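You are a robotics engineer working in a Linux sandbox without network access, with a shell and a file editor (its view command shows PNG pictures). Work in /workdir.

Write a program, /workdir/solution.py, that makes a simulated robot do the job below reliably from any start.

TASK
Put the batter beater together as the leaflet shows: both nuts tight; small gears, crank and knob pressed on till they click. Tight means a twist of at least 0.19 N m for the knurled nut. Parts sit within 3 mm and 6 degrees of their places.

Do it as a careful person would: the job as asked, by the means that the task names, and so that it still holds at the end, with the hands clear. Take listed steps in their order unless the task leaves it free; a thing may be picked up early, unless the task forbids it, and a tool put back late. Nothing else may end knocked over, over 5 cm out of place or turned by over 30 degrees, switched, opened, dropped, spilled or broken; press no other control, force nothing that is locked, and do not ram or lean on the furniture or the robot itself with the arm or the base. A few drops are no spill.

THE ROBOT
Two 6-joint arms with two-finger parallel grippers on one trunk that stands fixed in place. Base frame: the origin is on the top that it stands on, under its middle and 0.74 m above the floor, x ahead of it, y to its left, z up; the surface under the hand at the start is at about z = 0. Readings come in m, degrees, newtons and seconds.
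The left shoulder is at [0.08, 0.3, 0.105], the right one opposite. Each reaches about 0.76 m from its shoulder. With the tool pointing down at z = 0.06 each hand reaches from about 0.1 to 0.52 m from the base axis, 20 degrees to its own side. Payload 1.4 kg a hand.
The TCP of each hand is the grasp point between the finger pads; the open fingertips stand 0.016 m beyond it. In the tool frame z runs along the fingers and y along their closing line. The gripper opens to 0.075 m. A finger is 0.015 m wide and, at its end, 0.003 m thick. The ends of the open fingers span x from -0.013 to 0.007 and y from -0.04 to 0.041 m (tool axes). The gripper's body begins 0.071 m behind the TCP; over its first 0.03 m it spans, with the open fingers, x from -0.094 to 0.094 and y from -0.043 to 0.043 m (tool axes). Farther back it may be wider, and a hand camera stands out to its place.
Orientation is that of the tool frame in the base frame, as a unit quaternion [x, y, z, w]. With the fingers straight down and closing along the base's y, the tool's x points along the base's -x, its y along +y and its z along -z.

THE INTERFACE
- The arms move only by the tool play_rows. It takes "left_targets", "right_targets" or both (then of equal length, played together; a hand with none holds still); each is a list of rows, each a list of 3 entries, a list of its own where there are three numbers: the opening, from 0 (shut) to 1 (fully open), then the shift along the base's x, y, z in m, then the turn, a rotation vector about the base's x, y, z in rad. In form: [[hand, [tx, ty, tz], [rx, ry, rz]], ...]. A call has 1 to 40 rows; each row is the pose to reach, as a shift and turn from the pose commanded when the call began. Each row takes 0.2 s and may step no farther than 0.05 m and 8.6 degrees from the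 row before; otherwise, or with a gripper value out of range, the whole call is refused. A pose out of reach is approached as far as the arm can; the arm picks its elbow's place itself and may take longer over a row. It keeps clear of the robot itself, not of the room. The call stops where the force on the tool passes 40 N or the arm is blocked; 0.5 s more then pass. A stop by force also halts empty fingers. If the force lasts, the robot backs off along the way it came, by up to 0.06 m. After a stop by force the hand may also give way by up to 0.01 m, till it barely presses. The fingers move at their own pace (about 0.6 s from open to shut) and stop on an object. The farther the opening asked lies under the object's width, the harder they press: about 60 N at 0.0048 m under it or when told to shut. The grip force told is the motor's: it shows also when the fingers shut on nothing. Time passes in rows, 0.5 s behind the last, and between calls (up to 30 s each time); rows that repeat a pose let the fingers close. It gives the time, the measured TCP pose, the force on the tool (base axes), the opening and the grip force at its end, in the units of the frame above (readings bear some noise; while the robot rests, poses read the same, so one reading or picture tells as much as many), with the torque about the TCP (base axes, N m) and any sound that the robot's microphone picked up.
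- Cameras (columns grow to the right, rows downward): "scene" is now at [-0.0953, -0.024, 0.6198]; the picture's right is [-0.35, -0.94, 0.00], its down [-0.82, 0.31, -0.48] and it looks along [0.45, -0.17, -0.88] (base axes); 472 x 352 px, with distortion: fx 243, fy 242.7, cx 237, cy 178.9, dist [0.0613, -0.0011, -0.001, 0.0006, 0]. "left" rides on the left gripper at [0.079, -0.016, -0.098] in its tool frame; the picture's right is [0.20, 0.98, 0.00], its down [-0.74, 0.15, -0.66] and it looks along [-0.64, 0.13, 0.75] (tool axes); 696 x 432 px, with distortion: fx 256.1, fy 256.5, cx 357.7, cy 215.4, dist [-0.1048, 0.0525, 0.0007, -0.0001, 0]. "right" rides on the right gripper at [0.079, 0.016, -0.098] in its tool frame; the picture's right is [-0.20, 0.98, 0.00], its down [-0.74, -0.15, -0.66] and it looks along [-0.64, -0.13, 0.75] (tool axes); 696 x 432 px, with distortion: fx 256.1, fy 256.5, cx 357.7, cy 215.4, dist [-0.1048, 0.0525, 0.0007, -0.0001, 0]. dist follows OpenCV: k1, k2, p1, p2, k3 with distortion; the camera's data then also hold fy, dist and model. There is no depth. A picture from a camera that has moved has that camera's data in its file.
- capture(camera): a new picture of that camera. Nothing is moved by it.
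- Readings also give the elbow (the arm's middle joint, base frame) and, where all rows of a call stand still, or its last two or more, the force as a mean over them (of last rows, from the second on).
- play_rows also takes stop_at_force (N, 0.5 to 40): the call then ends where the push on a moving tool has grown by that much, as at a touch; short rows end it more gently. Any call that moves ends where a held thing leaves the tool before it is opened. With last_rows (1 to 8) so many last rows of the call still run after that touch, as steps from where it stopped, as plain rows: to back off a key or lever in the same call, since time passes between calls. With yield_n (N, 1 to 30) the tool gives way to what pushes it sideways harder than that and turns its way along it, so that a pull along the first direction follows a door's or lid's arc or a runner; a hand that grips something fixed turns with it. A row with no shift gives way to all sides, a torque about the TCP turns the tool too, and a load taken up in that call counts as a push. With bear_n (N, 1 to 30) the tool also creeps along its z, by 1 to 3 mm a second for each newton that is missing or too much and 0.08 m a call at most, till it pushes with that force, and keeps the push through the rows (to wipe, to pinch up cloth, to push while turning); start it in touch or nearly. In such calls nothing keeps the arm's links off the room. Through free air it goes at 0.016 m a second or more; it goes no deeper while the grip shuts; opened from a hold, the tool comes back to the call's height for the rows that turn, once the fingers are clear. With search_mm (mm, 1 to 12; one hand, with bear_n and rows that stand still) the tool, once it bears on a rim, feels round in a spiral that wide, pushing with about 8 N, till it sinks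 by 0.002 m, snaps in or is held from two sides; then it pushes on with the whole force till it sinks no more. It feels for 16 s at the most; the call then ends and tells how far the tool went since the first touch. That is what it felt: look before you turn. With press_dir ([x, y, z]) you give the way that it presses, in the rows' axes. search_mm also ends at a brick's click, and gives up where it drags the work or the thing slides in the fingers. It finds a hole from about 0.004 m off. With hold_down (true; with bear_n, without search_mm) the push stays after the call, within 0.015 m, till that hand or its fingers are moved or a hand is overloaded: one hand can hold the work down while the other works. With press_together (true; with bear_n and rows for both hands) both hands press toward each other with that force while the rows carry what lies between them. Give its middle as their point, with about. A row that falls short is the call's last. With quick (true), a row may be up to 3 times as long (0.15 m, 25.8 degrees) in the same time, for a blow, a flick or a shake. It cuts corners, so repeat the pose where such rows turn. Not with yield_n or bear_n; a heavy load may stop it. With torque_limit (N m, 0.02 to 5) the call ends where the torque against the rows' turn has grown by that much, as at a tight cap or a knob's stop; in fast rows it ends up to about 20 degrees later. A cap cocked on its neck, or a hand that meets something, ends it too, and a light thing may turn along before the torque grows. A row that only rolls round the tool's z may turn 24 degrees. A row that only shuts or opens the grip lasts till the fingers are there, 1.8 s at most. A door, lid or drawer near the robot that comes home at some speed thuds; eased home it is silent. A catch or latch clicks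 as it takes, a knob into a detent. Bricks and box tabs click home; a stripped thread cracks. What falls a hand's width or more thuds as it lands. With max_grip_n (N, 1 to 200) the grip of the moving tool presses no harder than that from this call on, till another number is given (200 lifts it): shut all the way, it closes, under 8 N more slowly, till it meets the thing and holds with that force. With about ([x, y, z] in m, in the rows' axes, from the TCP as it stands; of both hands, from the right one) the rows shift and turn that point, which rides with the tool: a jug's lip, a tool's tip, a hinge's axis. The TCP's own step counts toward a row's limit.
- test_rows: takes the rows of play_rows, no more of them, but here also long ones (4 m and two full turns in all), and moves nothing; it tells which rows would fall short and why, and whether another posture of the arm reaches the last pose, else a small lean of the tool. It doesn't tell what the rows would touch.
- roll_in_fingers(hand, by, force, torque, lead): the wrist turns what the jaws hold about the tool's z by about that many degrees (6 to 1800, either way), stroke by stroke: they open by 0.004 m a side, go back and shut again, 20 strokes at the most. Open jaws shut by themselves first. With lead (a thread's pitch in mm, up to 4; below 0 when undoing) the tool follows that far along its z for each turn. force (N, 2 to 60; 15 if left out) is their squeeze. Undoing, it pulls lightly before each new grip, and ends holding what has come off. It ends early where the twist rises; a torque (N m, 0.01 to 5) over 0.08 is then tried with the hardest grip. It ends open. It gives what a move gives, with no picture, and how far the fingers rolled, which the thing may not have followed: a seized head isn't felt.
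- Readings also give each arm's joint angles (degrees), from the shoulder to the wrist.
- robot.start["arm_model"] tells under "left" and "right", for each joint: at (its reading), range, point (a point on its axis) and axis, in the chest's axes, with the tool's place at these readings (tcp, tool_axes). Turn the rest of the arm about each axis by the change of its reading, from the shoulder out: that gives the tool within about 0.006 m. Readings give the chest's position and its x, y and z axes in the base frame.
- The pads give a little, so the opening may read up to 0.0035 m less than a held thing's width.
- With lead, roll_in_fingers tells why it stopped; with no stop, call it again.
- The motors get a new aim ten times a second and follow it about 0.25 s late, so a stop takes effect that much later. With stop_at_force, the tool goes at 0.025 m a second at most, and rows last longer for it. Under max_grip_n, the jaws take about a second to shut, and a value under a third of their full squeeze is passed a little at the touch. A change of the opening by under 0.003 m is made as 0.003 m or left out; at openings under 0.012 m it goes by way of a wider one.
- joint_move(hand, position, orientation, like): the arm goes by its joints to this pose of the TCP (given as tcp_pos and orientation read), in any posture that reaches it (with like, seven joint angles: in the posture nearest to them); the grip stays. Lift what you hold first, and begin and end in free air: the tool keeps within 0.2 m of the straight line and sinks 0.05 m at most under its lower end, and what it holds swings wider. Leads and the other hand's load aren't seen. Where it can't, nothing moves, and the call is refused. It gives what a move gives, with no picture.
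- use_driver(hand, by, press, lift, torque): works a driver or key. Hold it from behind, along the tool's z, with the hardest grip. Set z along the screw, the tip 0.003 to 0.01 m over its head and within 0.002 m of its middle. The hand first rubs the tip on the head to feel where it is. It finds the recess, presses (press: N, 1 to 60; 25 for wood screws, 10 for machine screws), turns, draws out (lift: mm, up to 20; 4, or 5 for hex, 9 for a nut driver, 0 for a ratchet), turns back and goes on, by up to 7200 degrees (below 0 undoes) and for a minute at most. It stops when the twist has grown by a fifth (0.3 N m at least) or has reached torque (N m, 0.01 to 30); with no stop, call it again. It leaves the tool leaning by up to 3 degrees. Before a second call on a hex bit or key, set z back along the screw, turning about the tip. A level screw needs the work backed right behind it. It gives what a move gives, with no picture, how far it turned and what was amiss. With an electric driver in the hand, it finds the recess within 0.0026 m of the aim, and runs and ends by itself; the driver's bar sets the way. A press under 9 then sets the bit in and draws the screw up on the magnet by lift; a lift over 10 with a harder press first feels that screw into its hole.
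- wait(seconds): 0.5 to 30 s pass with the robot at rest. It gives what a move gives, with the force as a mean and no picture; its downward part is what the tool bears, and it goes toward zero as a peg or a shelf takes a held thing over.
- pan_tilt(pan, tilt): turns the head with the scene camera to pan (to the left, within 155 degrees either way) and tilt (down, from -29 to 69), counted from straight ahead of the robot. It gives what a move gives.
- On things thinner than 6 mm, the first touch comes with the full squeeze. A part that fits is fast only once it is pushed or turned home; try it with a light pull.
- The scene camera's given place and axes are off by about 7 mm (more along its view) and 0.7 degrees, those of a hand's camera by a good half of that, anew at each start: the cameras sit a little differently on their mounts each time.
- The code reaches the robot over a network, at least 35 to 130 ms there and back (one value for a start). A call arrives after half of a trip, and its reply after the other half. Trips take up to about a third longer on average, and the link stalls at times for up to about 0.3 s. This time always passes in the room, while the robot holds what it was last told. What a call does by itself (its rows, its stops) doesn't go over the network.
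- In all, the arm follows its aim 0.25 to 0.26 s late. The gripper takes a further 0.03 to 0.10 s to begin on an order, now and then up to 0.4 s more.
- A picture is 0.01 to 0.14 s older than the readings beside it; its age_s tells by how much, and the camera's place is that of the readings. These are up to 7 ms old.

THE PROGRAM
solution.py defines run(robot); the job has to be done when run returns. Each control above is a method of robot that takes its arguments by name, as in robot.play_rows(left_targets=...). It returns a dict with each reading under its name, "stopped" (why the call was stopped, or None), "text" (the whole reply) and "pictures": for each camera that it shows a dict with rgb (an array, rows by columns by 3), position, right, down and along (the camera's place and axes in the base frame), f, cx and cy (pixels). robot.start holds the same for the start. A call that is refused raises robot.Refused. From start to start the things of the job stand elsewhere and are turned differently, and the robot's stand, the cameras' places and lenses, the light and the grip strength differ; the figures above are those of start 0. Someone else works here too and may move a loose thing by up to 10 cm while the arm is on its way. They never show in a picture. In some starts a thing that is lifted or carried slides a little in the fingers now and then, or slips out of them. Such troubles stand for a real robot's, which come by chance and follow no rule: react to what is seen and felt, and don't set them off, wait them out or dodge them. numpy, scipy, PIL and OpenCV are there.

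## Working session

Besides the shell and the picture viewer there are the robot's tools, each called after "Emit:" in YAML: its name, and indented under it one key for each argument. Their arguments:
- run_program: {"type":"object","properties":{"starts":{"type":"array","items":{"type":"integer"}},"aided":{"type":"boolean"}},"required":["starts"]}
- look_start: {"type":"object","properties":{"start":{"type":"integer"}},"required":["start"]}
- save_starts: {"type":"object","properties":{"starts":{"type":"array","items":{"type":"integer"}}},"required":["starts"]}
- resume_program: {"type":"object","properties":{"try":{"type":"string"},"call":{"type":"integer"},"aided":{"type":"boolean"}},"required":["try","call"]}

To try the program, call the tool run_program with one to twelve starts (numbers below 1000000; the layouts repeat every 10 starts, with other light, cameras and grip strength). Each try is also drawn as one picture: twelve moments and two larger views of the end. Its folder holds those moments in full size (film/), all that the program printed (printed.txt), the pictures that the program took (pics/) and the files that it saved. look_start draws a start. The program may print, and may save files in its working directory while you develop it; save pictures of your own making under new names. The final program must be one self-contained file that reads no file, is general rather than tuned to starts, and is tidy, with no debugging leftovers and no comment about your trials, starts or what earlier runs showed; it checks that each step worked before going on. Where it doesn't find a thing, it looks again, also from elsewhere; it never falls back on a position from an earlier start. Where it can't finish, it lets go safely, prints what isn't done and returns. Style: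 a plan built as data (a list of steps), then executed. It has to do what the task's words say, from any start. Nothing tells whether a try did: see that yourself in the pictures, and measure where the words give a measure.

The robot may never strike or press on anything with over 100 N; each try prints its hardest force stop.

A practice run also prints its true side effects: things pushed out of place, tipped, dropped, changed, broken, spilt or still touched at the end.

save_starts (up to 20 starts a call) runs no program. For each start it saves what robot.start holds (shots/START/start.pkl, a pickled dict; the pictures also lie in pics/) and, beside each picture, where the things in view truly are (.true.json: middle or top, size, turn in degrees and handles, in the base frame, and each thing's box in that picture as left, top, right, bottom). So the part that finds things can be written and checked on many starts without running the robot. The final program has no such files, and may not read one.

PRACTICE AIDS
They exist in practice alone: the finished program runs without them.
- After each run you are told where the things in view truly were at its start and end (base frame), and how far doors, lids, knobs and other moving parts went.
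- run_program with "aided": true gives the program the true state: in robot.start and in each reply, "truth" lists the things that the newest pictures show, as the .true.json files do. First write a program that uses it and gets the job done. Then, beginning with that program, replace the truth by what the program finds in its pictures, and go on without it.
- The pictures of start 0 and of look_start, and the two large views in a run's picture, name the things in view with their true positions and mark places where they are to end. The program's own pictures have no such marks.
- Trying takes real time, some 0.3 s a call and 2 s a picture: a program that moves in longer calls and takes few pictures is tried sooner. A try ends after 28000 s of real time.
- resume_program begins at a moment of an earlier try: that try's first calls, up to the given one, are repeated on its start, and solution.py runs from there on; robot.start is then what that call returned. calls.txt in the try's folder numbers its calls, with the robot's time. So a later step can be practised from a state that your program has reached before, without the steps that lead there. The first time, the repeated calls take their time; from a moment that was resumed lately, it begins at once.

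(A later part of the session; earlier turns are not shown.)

```bash
cd /workdir; grep -nE "STEP|PRINT" runs/029_start44/log.txt | tail -20; cat dev/harness.py; cat dev/ex10.py
```

```text
110:[202 t380 r1148] STEP first small gear
149:[244 t462 r1325] STEP second small gear
218:[310 t632 r1740] PRINT second small gear: the second small gear does not go onto its pins <put_on>thread
221:[318 t647 r1770] STEP second small gear
262:[364 t736 r1942] STEP drive gear
292:[401 t826 r2120] STEP first sleeve
318:[439 t910 r2271] STEP second sleeve
360:[481 t1001 r2438] STEP cover
386:[514 t1059 r2545] STEP first nut
450:[651 t1344 r3281] STEP second nut
537:[825 t1694 r4214] STEP crank
595:[907 t1856 r4614] STEP knob
622:[948 t1952 r4819] PRINT knob: the right arm was stopped: stopped in row 4 (right hand): the arm was blocked; the commanded pose is now the measured one <put_on>fasten>press>push>play>play
625:[951 t1956 r4833] STEP knob
664:[982 t2018 r5017] PRINT knob: the knob does not click <fasten>press
666:[985 t2022 r5025] STEP knob
695:[1012 t2074 r5159] PRINT knob: the knob does not click <fasten>press
697:[1015 t2078 r5173] STEP knob
734:[1045 t2138 r5381] PRINT knob: the knob does not click <fasten>press
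738:[1048 t2142 r5395] STEP knob


# ================================================================ DEV HARNESS
import os, pickle, time, sys, traceback
np.set_printoptions(precision=2, suppress=True, linewidth=200)
LOG = open('log.txt', 'w', buffering=1)
class Dev:
    calls = 0; t = 0; truth = {}; n = 0; t0 = time.time(); rec = []; tag = ''
_print = print
def say(*a): _print(f'[{Dev.calls} t{Dev.t:.0f} r{time.time()-Dev.t0:.0f}]', *a, file=LOG)
def mm(v): return np.round(np.asarray(v) * 1e3, 1)
def dev6(P): return f'{mm(P[:3,3])} {np.round(rotation_of(P)/DEG,1)}'
_call = Rig.call
def call(self, control, **a):
    Dev.calls += 1
    r = _call(self, control, **a)
    Dev.t = r.get('time_s', Dev.t)
    if control not in ('capture', 'test_rows'): Dev.last = r
    if r.get('truth'): Dev.truth = r['truth']
    if control == 'test_rows' and 'short' in r['text']: say('TEST', r['text'][:150])
    if control not in ('capture', 'test_rows'):
        odd = [l for l in r['text'].splitlines() if not l.startswith(('left_', 'right_', 'left joints', 'right joints', 'time_s', 'chest', 'head'))]
        odd = ' / '.join(odd)
        if odd != getattr(Dev, 'odd', ''): say('TEXT', control, odd[:600])
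        Dev.odd = odd
    return r
Rig.call = call
_play = Arm.play
def play(self, path, **o):
    q0, a0, b = self.motors, self.aim, self.droop(self.q)
    try: return _play(self, path, **o)
    finally: Dev.rec.append((Dev.calls, self.hand, q0, a0, np.array(path), b, self.motors, self.gap, self.load and self.load.kind))
Arm.play = play
def wrap_(cls, name, after=None, before=None):
    f = getattr(cls, name)
    def g(self, *a, **k):
        c = Dev.calls; b = before(self, *a, **k) if before else None
        r = f(self, *a, **k)
        if after: after(self, r, Dev.calls - c, b, *a, **k)
        return r
    setattr(cls, name, g)
wrap_(Arm, 'poise', lambda s, r, n, b, pose, pts, tol: say(f'  poise {n}x miss {mm(b)} -> {mm(s.miss(pose, pts))} h {mm((carry(s.tool, pts) - carry(pose, pts))[:, 2])} bias {s.bias/DEG}'),
      lambda s, pose, pts, tol: s.miss(pose, pts))
wrap_(Arm, 'dip', lambda s, r, n, b, pt, h, *a: say(f'  dip {n}x left {mm(carry(s.tool, pt)[2] - h)} dq {(s.q - b)/DEG}'), lambda s, pt, h, *a: s.q)
wrap_(Arm, 'rub', lambda s, r, n, b, pose, pt, *a: say(f'  rub {a} off {mm(carry(s.tool, pt) - carry(pose, pt))}'))
wrap_(Arm, 'push', lambda s, r, n, b, pt, f, *t: say(f'  push {f} {t} moved {mm(carry(s.tool, pt) - b)} F {Dev.last[s.hand+"_contact_force"]} M {Dev.last[s.hand+"_moment"]}'), lambda s, pt, *a: carry(s.tool, pt))
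wrap_(Job, 'take', lambda s, r, n, b, way, thing: say(f'  took gap {mm(way.arm.gap)} N {Dev.last[way.arm.hand+"_grip_force"]} off {dev6(thing.grip @ way.grasp.pose)}'),
      lambda s, way, thing: say(f'TAKE {thing.kind} {way.arm.hand} p{way.grasp.pitch/DEG:.0f} w{mm(way.grasp.width)} c{way.cost:.1f} at {mm(thing.middle)} up {thing.pose[2,2]:.2f}'))
wrap_(Arm, 'holds', lambda s, r, n, b: r or say('  NOT HELD gap', mm(s.gap)))
wrap_(Job, 'look_for', lambda s, r, n, b, kinds, *a: say('  LOOKED', n, 'calls; lacks', [k for k in LOOKS if s.room.lacks(k)], [(t.kind, mm(t.middle).tolist(), round(t.pose[2, 2], 2)) for k in kinds for t in s.room.loose(k)]), lambda s, kinds, *a: say('LOOK FOR', kinds, a))
wrap_(Job, 'attempt', before=lambda s, step: say('STEP', step.name))
def print(*a):
    e = sys.exc_info()[2]
    say('PRINT', *a, '<' + '>'.join(f.name for f in traceback.extract_tb(e) if f.name not in ('g', 'do', 'attempt')) if e else '')
wrap_(Job, 'put_down', before=lambda s, arm, pose: say('PUT DOWN', dev6(pose)))
wrap_(Job, 'height', lambda s, r, n, b, arm, step, seat: say(f'  height {mm(r)} of {mm(step.travel)}', dev6(inv(seat) @ arm.tool @ arm.load.grip)))
wrap_(Job, 'lower', lambda s, r, n, b, *a: s.height(*a))
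wrap_(Job, 'press', lambda s, r, n, b, *a: s.height(*a))
wrap_(Job, 'is_home', lambda s, r, n, b, step: say('CHECK', step.name, r, dev6(inv(s.seat(step)) @ s.threaded.pose), truths(step.kind)[:120]))
def nuts(): return ' '.join(f"z{t['centre'][2]*1e3:.0f} y{t.get('yaw')} t{t.get('tilt')}" for t in Dev.truth if ('nut' in t['name'] and t['centre'][2] > .1) or 'stand' in t['name'])
wrap_(Job, 'gauge', lambda s, r, n, b, step, *a: step.kind == 'nut' and say(f'  nut h {mm(r[0])} twist before {b} {nuts()}'), lambda s, *a: getattr(Dev, 'tw', None))
wrap_(Job, 'tighten', lambda s, r, n, b, arm, path: say('  TIGHTEN', r, n, 'calls, last', arm.twist, 'gap', mm(arm.gap)))
wrap_(Job, 'stroke', lambda s, r, n, b, *a: say(f'  stroke {r[-1]/DEG:.0f}'))
wrap_(Arm, 'set_gap', before=lambda s, *a, **k: setattr(Dev, 'tw', Dev.last[s.hand + '_moment'][2] if hasattr(Dev, 'last') else None))
def overlay(fit, picture, points, size=420):
    views = fit.views; fit.views = [v for v in views if v[0] is picture]
    tr = list(fit.trace(range(len(fit.things)))); fit.views = views
    px = picture.project(points); c = (px.min(0) + px.max(0)) / 2; h = max(np.ptp(px, axis=0).max() / 2 + 30, 55); h = min(h, 350)
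    s = size / (2 * h); x0, y0 = c - h
    i = cv2.warpAffine(np.ascontiguousarray(picture.rgb[..., ::-1]), np.array([[s, 0, -x0 * s], [0, s, -y0 * s]]), (size, size), flags=cv2.INTER_CUBIC)
    i = (255 * (i / 255.) ** .8).astype(np.uint8)
    for t in tr:
        for p, r in zip(t['pixels'], t['rows']):
            cv2.circle(i, tuple(int(v) for v in (p - [x0, y0]) * s * 16), 12, (0, 255, 0) if t['thing'] == len(fit.things) - 1 else (255, 0, 255), -1, cv2.LINE_AA, 4)
    return np.ascontiguousarray(i[::-1, ::-1])
_locate = Glance.locate
def locate(self, thing):
    t0 = time.process_time(); c = _locate(self, thing); Dev.n += 1
    pts = np.vstack([carry(self.where(thing), thing.shape.sparse), self.focus.data])
    ims = [overlay(self, p, pts) for p, _ in self.views]
    name = f'g{Dev.calls:04d}_{thing.kind.replace(" ", "")}'
    while os.path.exists(name + '.jpg'): name += '_'
    im = np.hstack(ims); cv2.putText(im, f'{name} {c:.2f}', (3, 14), 0, .5, (0, 255, 255), 1); cv2.imwrite(name + '.jpg', im)
    k = [f for f in self.frames[thing] if isinstance(f, tuple)][-1]; m = self.motion(k)
    cams = ' '.join(f"{p.camera[0]}{mm(self.pose(f)[:3,3] - (self.rig.chains[p.camera].tool(p.joints[p.camera]) @ self.rig.chains[p.camera].mount)[:3,3])}" for p, f in self.views)
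    others = ' '.join(f'{t.kind[:3]}{self.clearness(t):.2f}' for t in self.numbers if t is not thing)
    say(f'  glance {thing.kind} {c:.2f} moved {mm(m[:3])} {np.round(m[3:]/DEG,1)} cams {cams} | {others}')
    return c
Glance.locate = locate
class _P(pickle.Pickler):
    def persistent_id(self, o):
        if o is Dev.robot: return ('robot', 0)
        if isinstance(o, Shape): return ('shape', next(k for k, v in SHAPES.items() if v is o))
        if isinstance(o, Step): return ('step', o.name)
        if isinstance(o, type) and o.__module__ == Shape.__module__: return ('class', o.__name__)
class _U(pickle.Unpickler):
    def persistent_load(self, p):
        return Dev.robot if p[0] == 'robot' else SHAPES[p[1]] if p[0] == 'shape' else globals()[p[1]] if p[0] == 'class' else next(s for s in PLAN if s.name == p[1])
def save(job, tag=''):
    with open(f's{Dev.calls:04d}.pkl', 'wb') as f: _P(f).dump((job, Dev.calls))
    pickle.dump(Dev.rec, open('rec.pkl', 'wb')); say('SAVED', tag)
def start(robot, path=None):
    Dev.robot = robot
    if path is None: return Job(robot)
    job, Dev.calls = _U(open(path, 'rb')).load()
    if not hasattr(job, 'arms'): job.arms, job.threaded, job.lost, job.room.unseen, job.room.missed = list(job.rig.arms.values()), None, [], 0, []
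    return job
def truths(kind=None):
    return ' '.join(f"{t['name'].split()[-1]}{mm(t['centre']).astype(int).tolist()}y{t.get('yaw')}t{t.get('tilt')}" for t in Dev.truth if 'centre' in t and t['centre'][2] > .045 and (kind is None or kind.split()[-1] in t['name']))
import fcntl, ctypes, gc
def _slot(*a):
    while True:
        for k in range(4):
            f = open(f'/tmp/slot{k}', 'a')
            try: fcntl.flock(f, fcntl.LOCK_EX | fcntl.LOCK_NB); Dev.slot = f; return
            except OSError: f.close()
        import select; select.select([], [], [], 1)
def _free(*a):
    gc.collect(); ctypes.CDLL('libc.so.6').malloc_trim(0)
    if getattr(Dev, 'slot', None): Dev.slot.close(); Dev.slot = None
wrap_(Calibration, '__init__', before=_slot); wrap_(Job, 'survey', _free); wrap_(Job, 'look_for', _free)
def run(robot):
    job = start(robot, RESUME)
    try:
        if RESUME is None: job.survey(); save(job, 'survey'); say('lacks', [k for k in LOOKS if job.room.lacks(k)])
        for step in PLAN[:UPTO]:
            if step.name not in job.built: job.do(step); save(job, step.name)
        _print('all done')
    except Exception:
        say(traceback.format_exc()); save(job); _print('failed', step.name)
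    job.finish()
```

```bash
cd /workdir; sed -n 595,790p runs/029_start44/log.txt | grep -vE "glance|poise" | cut -c1-190
```

```text
[907 t1856 r4614] STEP knob
[907 t1856 r4615] TAKE knob right p70 w25.4 c2.6 at [412.1  36.   11.7] up 0.17
[919 t1885 r4650]   dip 2x left -0.9 dq [-0.02  0.95  0.29 -0.04  0.    0.01]
[920 t1886 r4651]   took gap 24.0 N 58.2 off [ 2.  -0.1 -0.6] [-0.4 -0.  -0.5]
[941 t1942 r4786]   dip 1x left 1.2 dq [-0.01  2.26  0.04 -0.28  0.23 -0.11]
[941 t1942 r4786]   height 11.9 of 18.7 [ 0.1 -1.1 11.9] [ 0.7  0.1 -0.1]
[941 t1942 r4786]   height 11.9 of 18.7 [ 0.1 -1.1 11.9] [ 0.7  0.1 -0.1]
[943 t1944 r4796]   push [-0. -0. -5.] () moved [0.3 0.2 0.7] F [-1.6, 2.7, 4.4] M [0.07, -0.09, -0.02]
[943 t1944 r4796]   height 7.0 of 18.7 [-0.3 -1.7  7. ] [-0.8  0.4  0.1]
[944 t1946 r4801]   push [-0. -0. -8.] () moved [-0.9  0.3 -0.4] F [-1.5, 0.3, 6.6] M [0.14, -0.16, -0.03]
[944 t1946 r4801]   height 6.6 of 18.7 [ 0.6 -2.   6.6] [-0.6  0.5  0.3]
[945 t1947 r4805]   push [ -0.  -0. -11.] () moved [-0.3 -0.4  0.1] F [-1.5, 1.0, 8.1] M [0.23, -0.21, -0.05]
[945 t1947 r4805]   height 6.6 of 18.7 [ 0.9 -1.7  6.6] [-0.5  0.5  0.4]
[946 t1948 r4809]   push [ -0.  -0. -14.] () moved [-1.2 -0.8 -0.9] F [-1.0, 0.1, 11.1] M [0.27, -0.34, -0.07]
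[946 t1948 r4809]   height 5.7 of 18.7 [ 2.1 -0.9  5.7] [-0.   0.7  0.6]
[947 t1950 r4813]   push [ -0.  -0. -17.] () moved [ 0.1 -0.2  0. ] F [-0.8, -0.2, 15.0] M [0.26, -0.34, -0.06]
[947 t1950 r4813]   height 5.7 of 18.7 [ 2.  -0.7  5.7] [0.1 0.9 0.7]
[948 t1952 r4819] TEXT play_rows stops so far: 1 / stopped in row 4 (right hand): the arm was blocked; the commanded pose is now the measured one
[948 t1952 r4819] PRINT knob: the right arm was stopped: stopped in row 4 (right hand): the arm was blocked; the commanded pose is now the measured one <put_on>fasten>press>push>play>play
[949 t1953 r4827] TEXT play_rows stops so far: 1
[949 t1953 r4827]   push [-0. -0. -2.] () moved [ -2.7  -2.5 -11.4] F [-0.6, -2.1, 1.1] M [0.05, 0.0, 0.0]
[951 t1956 r4833] STEP knob
[953 t1956 r4838] CHECK knob True [-0.3 -0.2  1.2] [-0.1  1.   0. ] 
[953 t1956 r4839] TAKE knob left p20 w25.4 c2.6 at [131.6 124.2 189.4] up 1.00
[964 t1987 r4889]   dip 1x left -1.3 dq [0.1  3.34 0.1  0.01 0.33 0.2 ]
[965 t1988 r4892]   took gap 24.0 N 58.3 off [ 1.4 -0.  -1.8] [-0.4 -0.3  0.2]
[970 t2002 r4955]   push [-0. -0. -5.] () moved [ 0.4  0.3 -0.6] F [-0.6, -0.5, 1.2] M [-0.01, -0.03, 0.01]
[970 t2002 r4955]   height 1.0 of 18.7 [-0.5 -0.   1. ] [1.6 0.3 0.4]
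[971 t2003 r4962]   push [-0. -0. -8.] () moved [-1.8  0.  -0.1] F [-2.0, 0.2, 2.8] M [-0.04, -0.04, -0.01]
[971 t2003 r4962]   height 0.8 of 18.7 [ 1.3 -0.1  0.8] [ 1.7 -0.6  0.7]
[972 t2004 r4966]   push [ -0.  -0. -11.] () moved [-0.2 -0.3 -0.1] F [-2.5, 0.2, 6.7] M [-0.06, -0.17, -0.04]
[972 t2004 r4966]   height 0.7 of 18.7 [1.6 0.3 0.7] [ 1.8 -1.1  1. ]
[973 t2006 r4970]   push [ -0.  -0. -14.] () moved [-0.4 -0.1  0.1] F [-1.1, -0.8, 9.2] M [-0.03, -0.2, -0.03]
[973 t2006 r4970]   height 0.8 of 18.7 [2.  0.4 0.8] [ 1.9 -1.4  1.1]
[974 t2007 r4974]   push [ -0.  -0. -17.] () moved [ 0.1  0.3 -1. ] F [-0.7, 1.0, 9.3] M [-0.09, -0.27, -0.06]
[974 t2007 r4974]   height -0.2 of 18.7 [ 1.9  0.1 -0.2] [ 1.5 -1.8  1.2]
[975 t2009 r4978]   push [ -0.  -0. -20.] () moved [-0.1 -0.6 -0.2] F [-2.2, -0.4, 13.7] M [-0.04, -0.31, 0.02]
[975 t2009 r4978]   height -0.4 of 18.7 [ 2.   0.7 -0.4] [ 1.6 -2.1  1.2]
[976 t2010 r4983]   push [ -0.  -0. -23.] () moved [-0.2 -0.1  0.1] F [-3.0, 0.1, 16.1] M [-0.05, -0.4, -0.01]
[976 t2010 r4983]   height -0.3 of 18.7 [ 2.3  0.8 -0.3] [ 1.3 -2.3  1.1]
[977 t2012 r4988]   push [ -0.  -0. -26.] () moved [-0.3  0.2 -0.1] F [-3.1, 1.1, 17.8] M [-0.08, -0.43, 0.0]
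[977 t2012 r4988]   height -0.4 of 18.7 [ 2.5  0.5 -0.4] [ 1.2 -2.5  1.1]
[978 t2013 r4994]   push [ -0.  -0. -29.] () moved [-1.1  0.  -0.6] F [-3.5, 0.1, 19.9] M [-0.13, -0.48, -0.02]
[978 t2013 r4994]   height -1.0 of 18.7 [ 3.6  0.5 -1. ] [ 1.  -2.7  0.9]
[979 t2014 r5000]   push [ -0.  -0. -32.] () moved [-0.4  0.8 -1.2] F [-3.4, 1.2, 21.4] M [-0.12, -0.52, -0.01]
[979 t2014 r5000]   height -2.2 of 18.7 [ 4.  -0.3 -2.2] [ 0.6 -3.1  0.9]
[980 t2016 r5007]   push [ -0.  -0. -35.] () moved [-1.   0.2 -0.1] F [-4.4, -0.2, 24.9] M [-0.12, -0.56, 0.0]
[980 t2016 r5007]   height -2.2 of 18.7 [ 5.  -0.5 -2.3] [ 0.5 -3.3  0.7]
[981 t2017 r5012]   push [ -0.  -0. -38.] () moved [-1.5  0.4 -0.5] F [-4.5, -0.5, 25.6] M [-0.13, -0.61, 0.0]
[981 t2017 r5012]   height -2.7 of 18.7 [ 6.5 -1.  -2.8] [ 0.2 -3.6  0.5]
[982 t2018 r5017]   push [ -0.  -0. -41.] () moved [-1.4  0.4 -0.7] F [-5.1, -1.3, 28.9] M [-0.14, -0.73, 0.0]
[982 t2018 r5017]   height -3.4 of 18.7 [ 7.8 -1.4 -3.5] [-0.2 -3.9  0.1]
[982 t2018 r5017] PRINT knob: the knob does not click <fasten>press
[983 t2020 r5022]   push [-0. -0. -2.] () moved [ 4.  -0.3  2.8] F [-1.8, 1.6, 0.8] M [0.02, -0.08, 0.02]
[985 t2022 r5025] STEP knob
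[987 t2022 r5031] CHECK knob True [ 0.3 -0.3  1.8] [-0.8  1.3 -0. ] 
[987 t2022 r5032] TAKE knob left p30 w25.4 c3.4 at [133.6 124.5 190.2] up 1.00
[998 t2049 r5060]   dip 1x left -0.8 dq [-0.02  3.48  0.06  0.05  0.34 -0.  ]
[999 t2051 r5062]   took gap 24.0 N 57.8 off [ 1.  -0.1 -2.5] [-0.6 -0.5  0.1]
[1004 t2063 r5109]   push [-0. -0. -5.] () moved [-0.5  0.4 -0.2] F [-2.7, 0.9, 0.8] M [0.0, -0.03, 0.06]
[1004 t2063 r5109]   height 1.4 of 18.7 [ 1.1 -0.4  1.4] [-0.7  0.2  0.5]
[1005 t2065 r5114]   push [-0. -0. -8.] () moved [-1.5  0.3 -0.1] F [-0.9, -0.3, 5.6] M [-0.08, -0.08, -0.01]
[1005 t2065 r5114]   height 1.3 of 18.7 [ 2.6 -0.7  1.3] [-0.6 -0.6  0.8]
[1006 t2066 r5119]   push [ -0.  -0. -11.] () moved [-0.7 -0.5  0.2] F [-1.6, -1.0, 7.7] M [-0.07, -0.18, 0.01]
[1006 t2066 r5119]   height 1.5 of 18.7 [ 3.3 -0.3  1.4] [-0.5 -1.   0.8]
[1007 t2067 r5125]   push [ -0.  -0. -14.] () moved [-0.9  0.5 -1.9] F [-2.1, -0.6, 8.0] M [-0.14, -0.27, 0.0]
[1007 t2067 r5125]   height -0.5 of 18.7 [ 4.2 -0.8 -0.5] [-1.1 -1.7  0.4]
[1008 t2069 r5130]   push [ -0.  -0. -17.] () moved [-0.6  0.1  0. ] F [-2.8, -1.4, 11.7] M [-0.12, -0.26, 0.04]
[1008 t2069 r5130]   height -0.5 of 18.7 [ 4.7 -0.9 -0.5] [-1.  -1.9  0.4]
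[1009 t2070 r5135]   push [ -0.  -0. -20.] () moved [-0.4 -0.2  0.2] F [-2.0, -2.2, 13.9] M [-0.11, -0.34, 0.0]
[1009 t2070 r5135]   height -0.2 of 18.7 [ 5.2 -0.7 -0.3] [-0.9 -2.  -0.1]
[1010 t2072 r5143]   push [ -0.  -0. -23.] () moved [-1.1 -0.1 -0.2] F [-2.1, -2.1, 16.5] M [-0.18, -0.4, 0.01]
[1010 t2072 r5143]   height -0.4 of 18.7 [ 6.3 -0.7 -0.5] [-1.  -2.3 -0.5]
[1011 t2073 r5151]   push [ -0.  -0. -26.] () moved [-1.3  0.8 -0.8] F [-3.3, -0.7, 17.2] M [-0.25, -0.48, -0.02]
[1011 t2073 r5151]   height -1.2 of 18.7 [ 7.5 -1.5 -1.3] [-1.2 -2.8 -1. ]
[1012 t2074 r5159]   push [ -0.  -0. -29.] () moved [-1.9  0.9 -1.4] F [-4.3, -1.2, 19.3] M [-0.26, -0.54, -0.02]
[1012 t2074 r5159]   height -2.6 of 18.7 [ 9.4 -2.5 -2.8] [-1.6 -3.2 -1.8]
[1012 t2074 r5159] PRINT knob: the knob does not click <fasten>press
[1013 t2076 r5167]   push [-0. -0. -2.] () moved [5.4 0.5 2.8] F [-1.1, 0.5, 1.2] M [0.07, -0.15, -0.02]
[1015 t2078 r5173] STEP knob
[1017 t2078 r5179] CHECK knob True [ 0.5 -0.1  1.5] [-0.3  1.3 -0. ] 
[1017 t2078 r5180] TAKE knob left p20 w25.4 c4.3 at [133.5 125.2 189.7] up 1.00
[1028 t2106 r5230]   dip 1x left -0.9 dq [ 0.11  3.3   0.09 -0.05  0.33  0.33]
[1029 t2108 r5235]   took gap 24.5 N 57.8 off [ 0.9 -0.  -1.8] [-0.2 -0.5 -0.1]
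[1034 t2122 r5304]   push [-0. -0. -5.] () moved [-0.3 -0.1 -0.1] F [-1.7, 0.0, 1.1] M [-0.02, -0.04, 0.02]
[1034 t2122 r5304]   height 1.4 of 18.7 [ 0.2 -0.1  1.4] [-2.3 -1.1  0.1]
[1035 t2124 r5311]   push [-0. -0. -8.] () moved [-1.3  0.1 -0.8] F [-0.5, -0.1, 3.4] M [0.0, 0.0, -0.05]
[1035 t2124 r5311]   height 0.6 of 18.7 [ 1.5 -0.2  0.6] [-2.3 -1.8  0.3]
[1036 t2125 r5318]   push [ -0.  -0. -11.] () moved [-0.6 -0.3  0.1] F [-2.9, 0.6, 7.4] M [-0.06, -0.18, 0.0]
[1036 t2125 r5318]   height 0.7 of 18.7 [2.1 0.1 0.7] [-2.2 -2.4  0.4]
[1037 t2126 r5324]   push [ -0.  -0. -14.] () moved [-0.7 -0.6 -0. ] F [-2.1, 0.6, 8.5] M [-0.02, -0.26, -0.04]
[1037 t2126 r5324]   height 0.7 of 18.7 [2.7 0.6 0.7] [-2.1 -2.7  0.4]
[1038 t2128 r5331]   push [ -0.  -0. -17.] () moved [-0.2 -0.  -0.2] F [-3.3, 0.4, 10.4] M [-0.05, -0.3, -0.01]
[1038 t2128 r5331]   height 0.5 of 18.7 [2.9 0.6 0.5] [-2.2 -2.7  0.4]
[1039 t2129 r5339]   push [ -0.  -0. -20.] () moved [ 0.1 -0.  -0.5] F [-2.9, -0.3, 13.1] M [-0.05, -0.31, -0.04]
[1039 t2129 r5339]   height 0.0 of 18.7 [2.8 0.7 0. ] [-2.4 -3.   0.6]
[1040 t2131 r5346]   push [ -0.  -0. -23.] () moved [-1.   0.6 -0.8] F [-2.3, -0.3, 13.5] M [-0.1, -0.35, -0.05]
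[1040 t2131 r5346]   height -0.8 of 18.7 [ 3.7 -0.  -0.8] [-2.8 -3.3  0.5]
[1041 t2132 r5353]   push [ -0.  -0. -26.] () moved [-0.5 -0.  -0. ] F [-3.1, -0.5, 16.3] M [-0.11, -0.45, 0.0]
[1041 t2132 r5353]   height -0.8 of 18.7 [ 4.2 -0.  -0.8] [-2.9 -3.5  0.4]
[1042 t2134 r5360]   push [ -0.  -0. -29.] () moved [-2.6  1.3 -1.4] F [-3.9, -1.3, 19.1] M [-0.06, -0.54, -0.04]
[1042 t2134 r5360]   height -2.2 of 18.7 [ 6.7 -1.3 -2.2] [-3.4 -4.2  0.2]
[1043 t2135 r5368]   push [ -0.  -0. -32.] () moved [-0.4  1.1 -1.3] F [-3.4, -0.5, 22.3] M [-0.03, -0.54, 0.0]
[1043 t2135 r5368]   height -3.5 of 18.7 [ 7.1 -2.4 -3.5] [-3.8 -4.4  0.2]
[1044 t2136 r5375]   push [ -0.  -0. -35.] () moved [-0.9  0.2 -0.3] F [-3.2, -0.2, 25.4] M [0.02, -0.53, 0.01]
[1044 t2136 r5375]   height -3.8 of 18.7 [ 8.  -2.6 -3.8] [-4.  -4.6  0.2]
[1045 t2138 r5381]   push [ -0.  -0. -38.] () moved [-0.7  0.4 -0.3] F [-2.9, 0.9, 27.4] M [-0.07, -0.51, -0.05]
[1045 t2138 r5381]   height -4.0 of 18.7 [ 8.6 -3.  -4.1] [-4.2 -4.6 -0. ]
[1045 t2138 r5381] PRINT knob: the knob does not click <fasten>press
[1046 t2139 r5387] TEXT play_rows heard: snap / stops so far: 1
[1046 t2139 r5387]   push [-0. -0. -2.] () moved [4.5 0.6 3.1] F [0.2, 0.2, 1.3] M [0.04, -0.07, -0.03]
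[1047 t2140 r5391] TEXT play_rows stops so far: 1
[1048 t2142 r5395] STEP knob
[1050 t2142 r5400] CHECK knob True [ 0.4 -0.2  0.5] [-2.3  1.   0. ] 
[1050 t2142 r5401] TAKE knob left p40 w25.4 c4.3 at [133.7 124.6 188.9] up 1.00
[1061 t2169 r5443]   dip 1x left -2.0 dq [ 0.06  3.84  0.15  0.07  0.03 -0.  ]
[1062 t2170 r5448]   took gap 24.7 N 57.8 off [-1.1 -0.1 -2. ] [-0.8 -0.7  0.7]
[1067 t2182 r5509]   push [-0. -0. -5.] () moved [0.1 0.1 0.6] F [0.0, -1.4, 3.5] M [-0.08, -0.2, -0.01]
[1067 t2182 r5509]   height 1.0 of 18.7 [0.2 0.4 1. ] [-0.2  0.3  0.4]
[1068 t2184 r5515]   push [-0. -0. -2.] () moved [1.  0.3 0.1] F [-2.6, -0.5, -0.1] M [-0.02, -0.12, -0.01]
[1072 t2187 r5526] CHECK knob True [ 0.3 -0.   0.3] [-0.9  2.   0. ] 
[1072 t2187 r5526] SAVED knob
```

```bash
cd /workdir; for r in runs/029_start4[0-7] ; do echo "== $r"; awk '/STEP knob/{f=1} f' $r/log.txt | grep -E "TAKE|push|PRINT|snap" | awk '/push/{last=$0; next} {if(last!="")print last; last=""; print}' | cut -c1-170; done 2>/dev/null | grep -v "^--" | head -90
```

```text
== runs/029_start40
[777 t1554 r3791] TAKE knob right p100 w25.4 c4.5 at [ 497.1 -507.7   11.8] up 0.16
[807 t1631 r3945] PRINT knob: the right arm cannot go straight to where it is needed <put_on>line
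[808 t1632 r3949]   push [-0. -0. -2.] () moved [-0.5  0.1 -4.6] F [-0.9, 1.0, 0.4] M [0.01, -0.01, -0.03]
[816 t1641 r3975] TAKE knob right p20 w25.4 c2.3 at [ 313.2 -149.8  189.9] up 1.00
[840 t1700 r4130]   push [ -0.  -0. -26.] () moved [-0.2 -0.  -4. ] F [-0.2, 0.6, 20.3] M [0.1, 0.05, -0.01]
[841 t1701 r4136] TEXT play_rows heard: snap
== runs/029_start41
[784 t1589 r4027] TAKE knob right p-50 w25.4 c3.0 at [ 268.  -397.3   19.3] up 0.11
[816 t1662 r4178]   push [ -0.  -0. -17.] () moved [-1.5  1.7  0. ] F [1.0, 1.5, 14.0] M [-0.14, -0.17, -0.03]
[817 t1663 r4183] TEXT play_rows heard: snap
== runs/029_start42
[795 t1591 r4053] TAKE knob right p70 w25.4 c2.9 at [ 246.4 -446.    19.7] up 0.13
[823 t1652 r4185]   push [ -0.  -0. -14.] () moved [-0.2  0.1  0.3] F [2.0, -0.7, 12.4] M [0.08, -0.18, 0.07]
[824 t1653 r4189] TEXT play_rows heard: snap
== runs/029_start43
[917 t1806 r4460] TAKE knob right p60 w25.4 c2.0 at [ 159.7 -252.6   11.9] up 0.16
[946 t1872 r4615]   push [ -0.  -0. -14.] () moved [-0.2 -0.1 -2.1] F [-0.9, 1.2, 9.5] M [0.2, 0.04, -0.01]
[947 t1873 r4622] TEXT play_rows heard: snap
== runs/029_start44
[907 t1856 r4615] TAKE knob right p70 w25.4 c2.6 at [412.1  36.   11.7] up 0.17
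[949 t1953 r4827]   push [-0. -0. -2.] () moved [ -2.7  -2.5 -11.4] F [-0.6, -2.1, 1.1] M [0.05, 0.0, 0.0]
[953 t1956 r4839] TAKE knob left p20 w25.4 c2.6 at [131.6 124.2 189.4] up 1.00
[982 t2018 r5017]   push [ -0.  -0. -41.] () moved [-1.4  0.4 -0.7] F [-5.1, -1.3, 28.9] M [-0.14, -0.73, 0.0]
[982 t2018 r5017] PRINT knob: the knob does not click <fasten>press
[983 t2020 r5022]   push [-0. -0. -2.] () moved [ 4.  -0.3  2.8] F [-1.8, 1.6, 0.8] M [0.02, -0.08, 0.02]
[987 t2022 r5032] TAKE knob left p30 w25.4 c3.4 at [133.6 124.5 190.2] up 1.00
[1012 t2074 r5159]   push [ -0.  -0. -29.] () moved [-1.9  0.9 -1.4] F [-4.3, -1.2, 19.3] M [-0.26, -0.54, -0.02]
[1012 t2074 r5159] PRINT knob: the knob does not click <fasten>press
[1013 t2076 r5167]   push [-0. -0. -2.] () moved [5.4 0.5 2.8] F [-1.1, 0.5, 1.2] M [0.07, -0.15, -0.02]
[1017 t2078 r5180] TAKE knob left p20 w25.4 c4.3 at [133.5 125.2 189.7] up 1.00
[1045 t2138 r5381]   push [ -0.  -0. -38.] () moved [-0.7  0.4 -0.3] F [-2.9, 0.9, 27.4] M [-0.07, -0.51, -0.05]
[1045 t2138 r5381] PRINT knob: the knob does not click <fasten>press
[1046 t2139 r5387] TEXT play_rows heard: snap / stops so far: 1
[1046 t2139 r5387]   push [-0. -0. -2.] () moved [4.5 0.6 3.1] F [0.2, 0.2, 1.3] M [0.04, -0.07, -0.03]
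[1050 t2142 r5401] TAKE knob left p40 w25.4 c4.3 at [133.7 124.6 188.9] up 1.00
== runs/029_start45
[820 t1673 r4269] TAKE knob right p-50 w25.4 c2.9 at [ 495.1 -243.5   20.1] up 0.20
[852 t1743 r4441]   push [ -0.  -0. -23.] () moved [ 0.8 -0.3 -1.4] F [4.4, -0.2, 17.8] M [-0.03, -0.02, 0.03]
[853 t1744 r4448] TEXT play_rows heard: snap
== runs/029_start46
[803 t1485 r3643] TAKE knob right p-40 w25.4 c2.9 at [ 473.2 -450.5   19.1] up 0.16
[843 t1569 r3824]   push [ -0.  -0. -26.] () moved [ 0.2  1.4 -3.6] F [0.8, 3.2, 23.2] M [-0.11, 0.28, 0.03]
[844 t1570 r3830] TEXT play_rows heard: snap
== runs/029_start47
[815 t1547 r3864] TAKE knob right p50 w25.4 c2.2 at [ 288.6 -241.3   16.7] up 0.45
[851 t1631 r4039]   push [ -0.  -0. -14.] () moved [-0.6  0.6 -0.3] F [0.7, 1.3, 12.5] M [0.0, -0.07, -0.01]
[852 t1632 r4046] TEXT play_rows heard: snap / stops so far: 1 / stopped in row 4 (right hand): the arm was blocked; the commanded pose is now the measured one
[853 t1634 r4050]   push [-0. -0. -2.] () moved [-0.5 -0.2 -0.5] F [0.6, -2.4, 0.4] M [0.07, -0.06, 0.07]
[857 t1636 r4060] TAKE knob left p20 w25.4 c3.0 at [321.8 171.5 187.3] up 1.00
```

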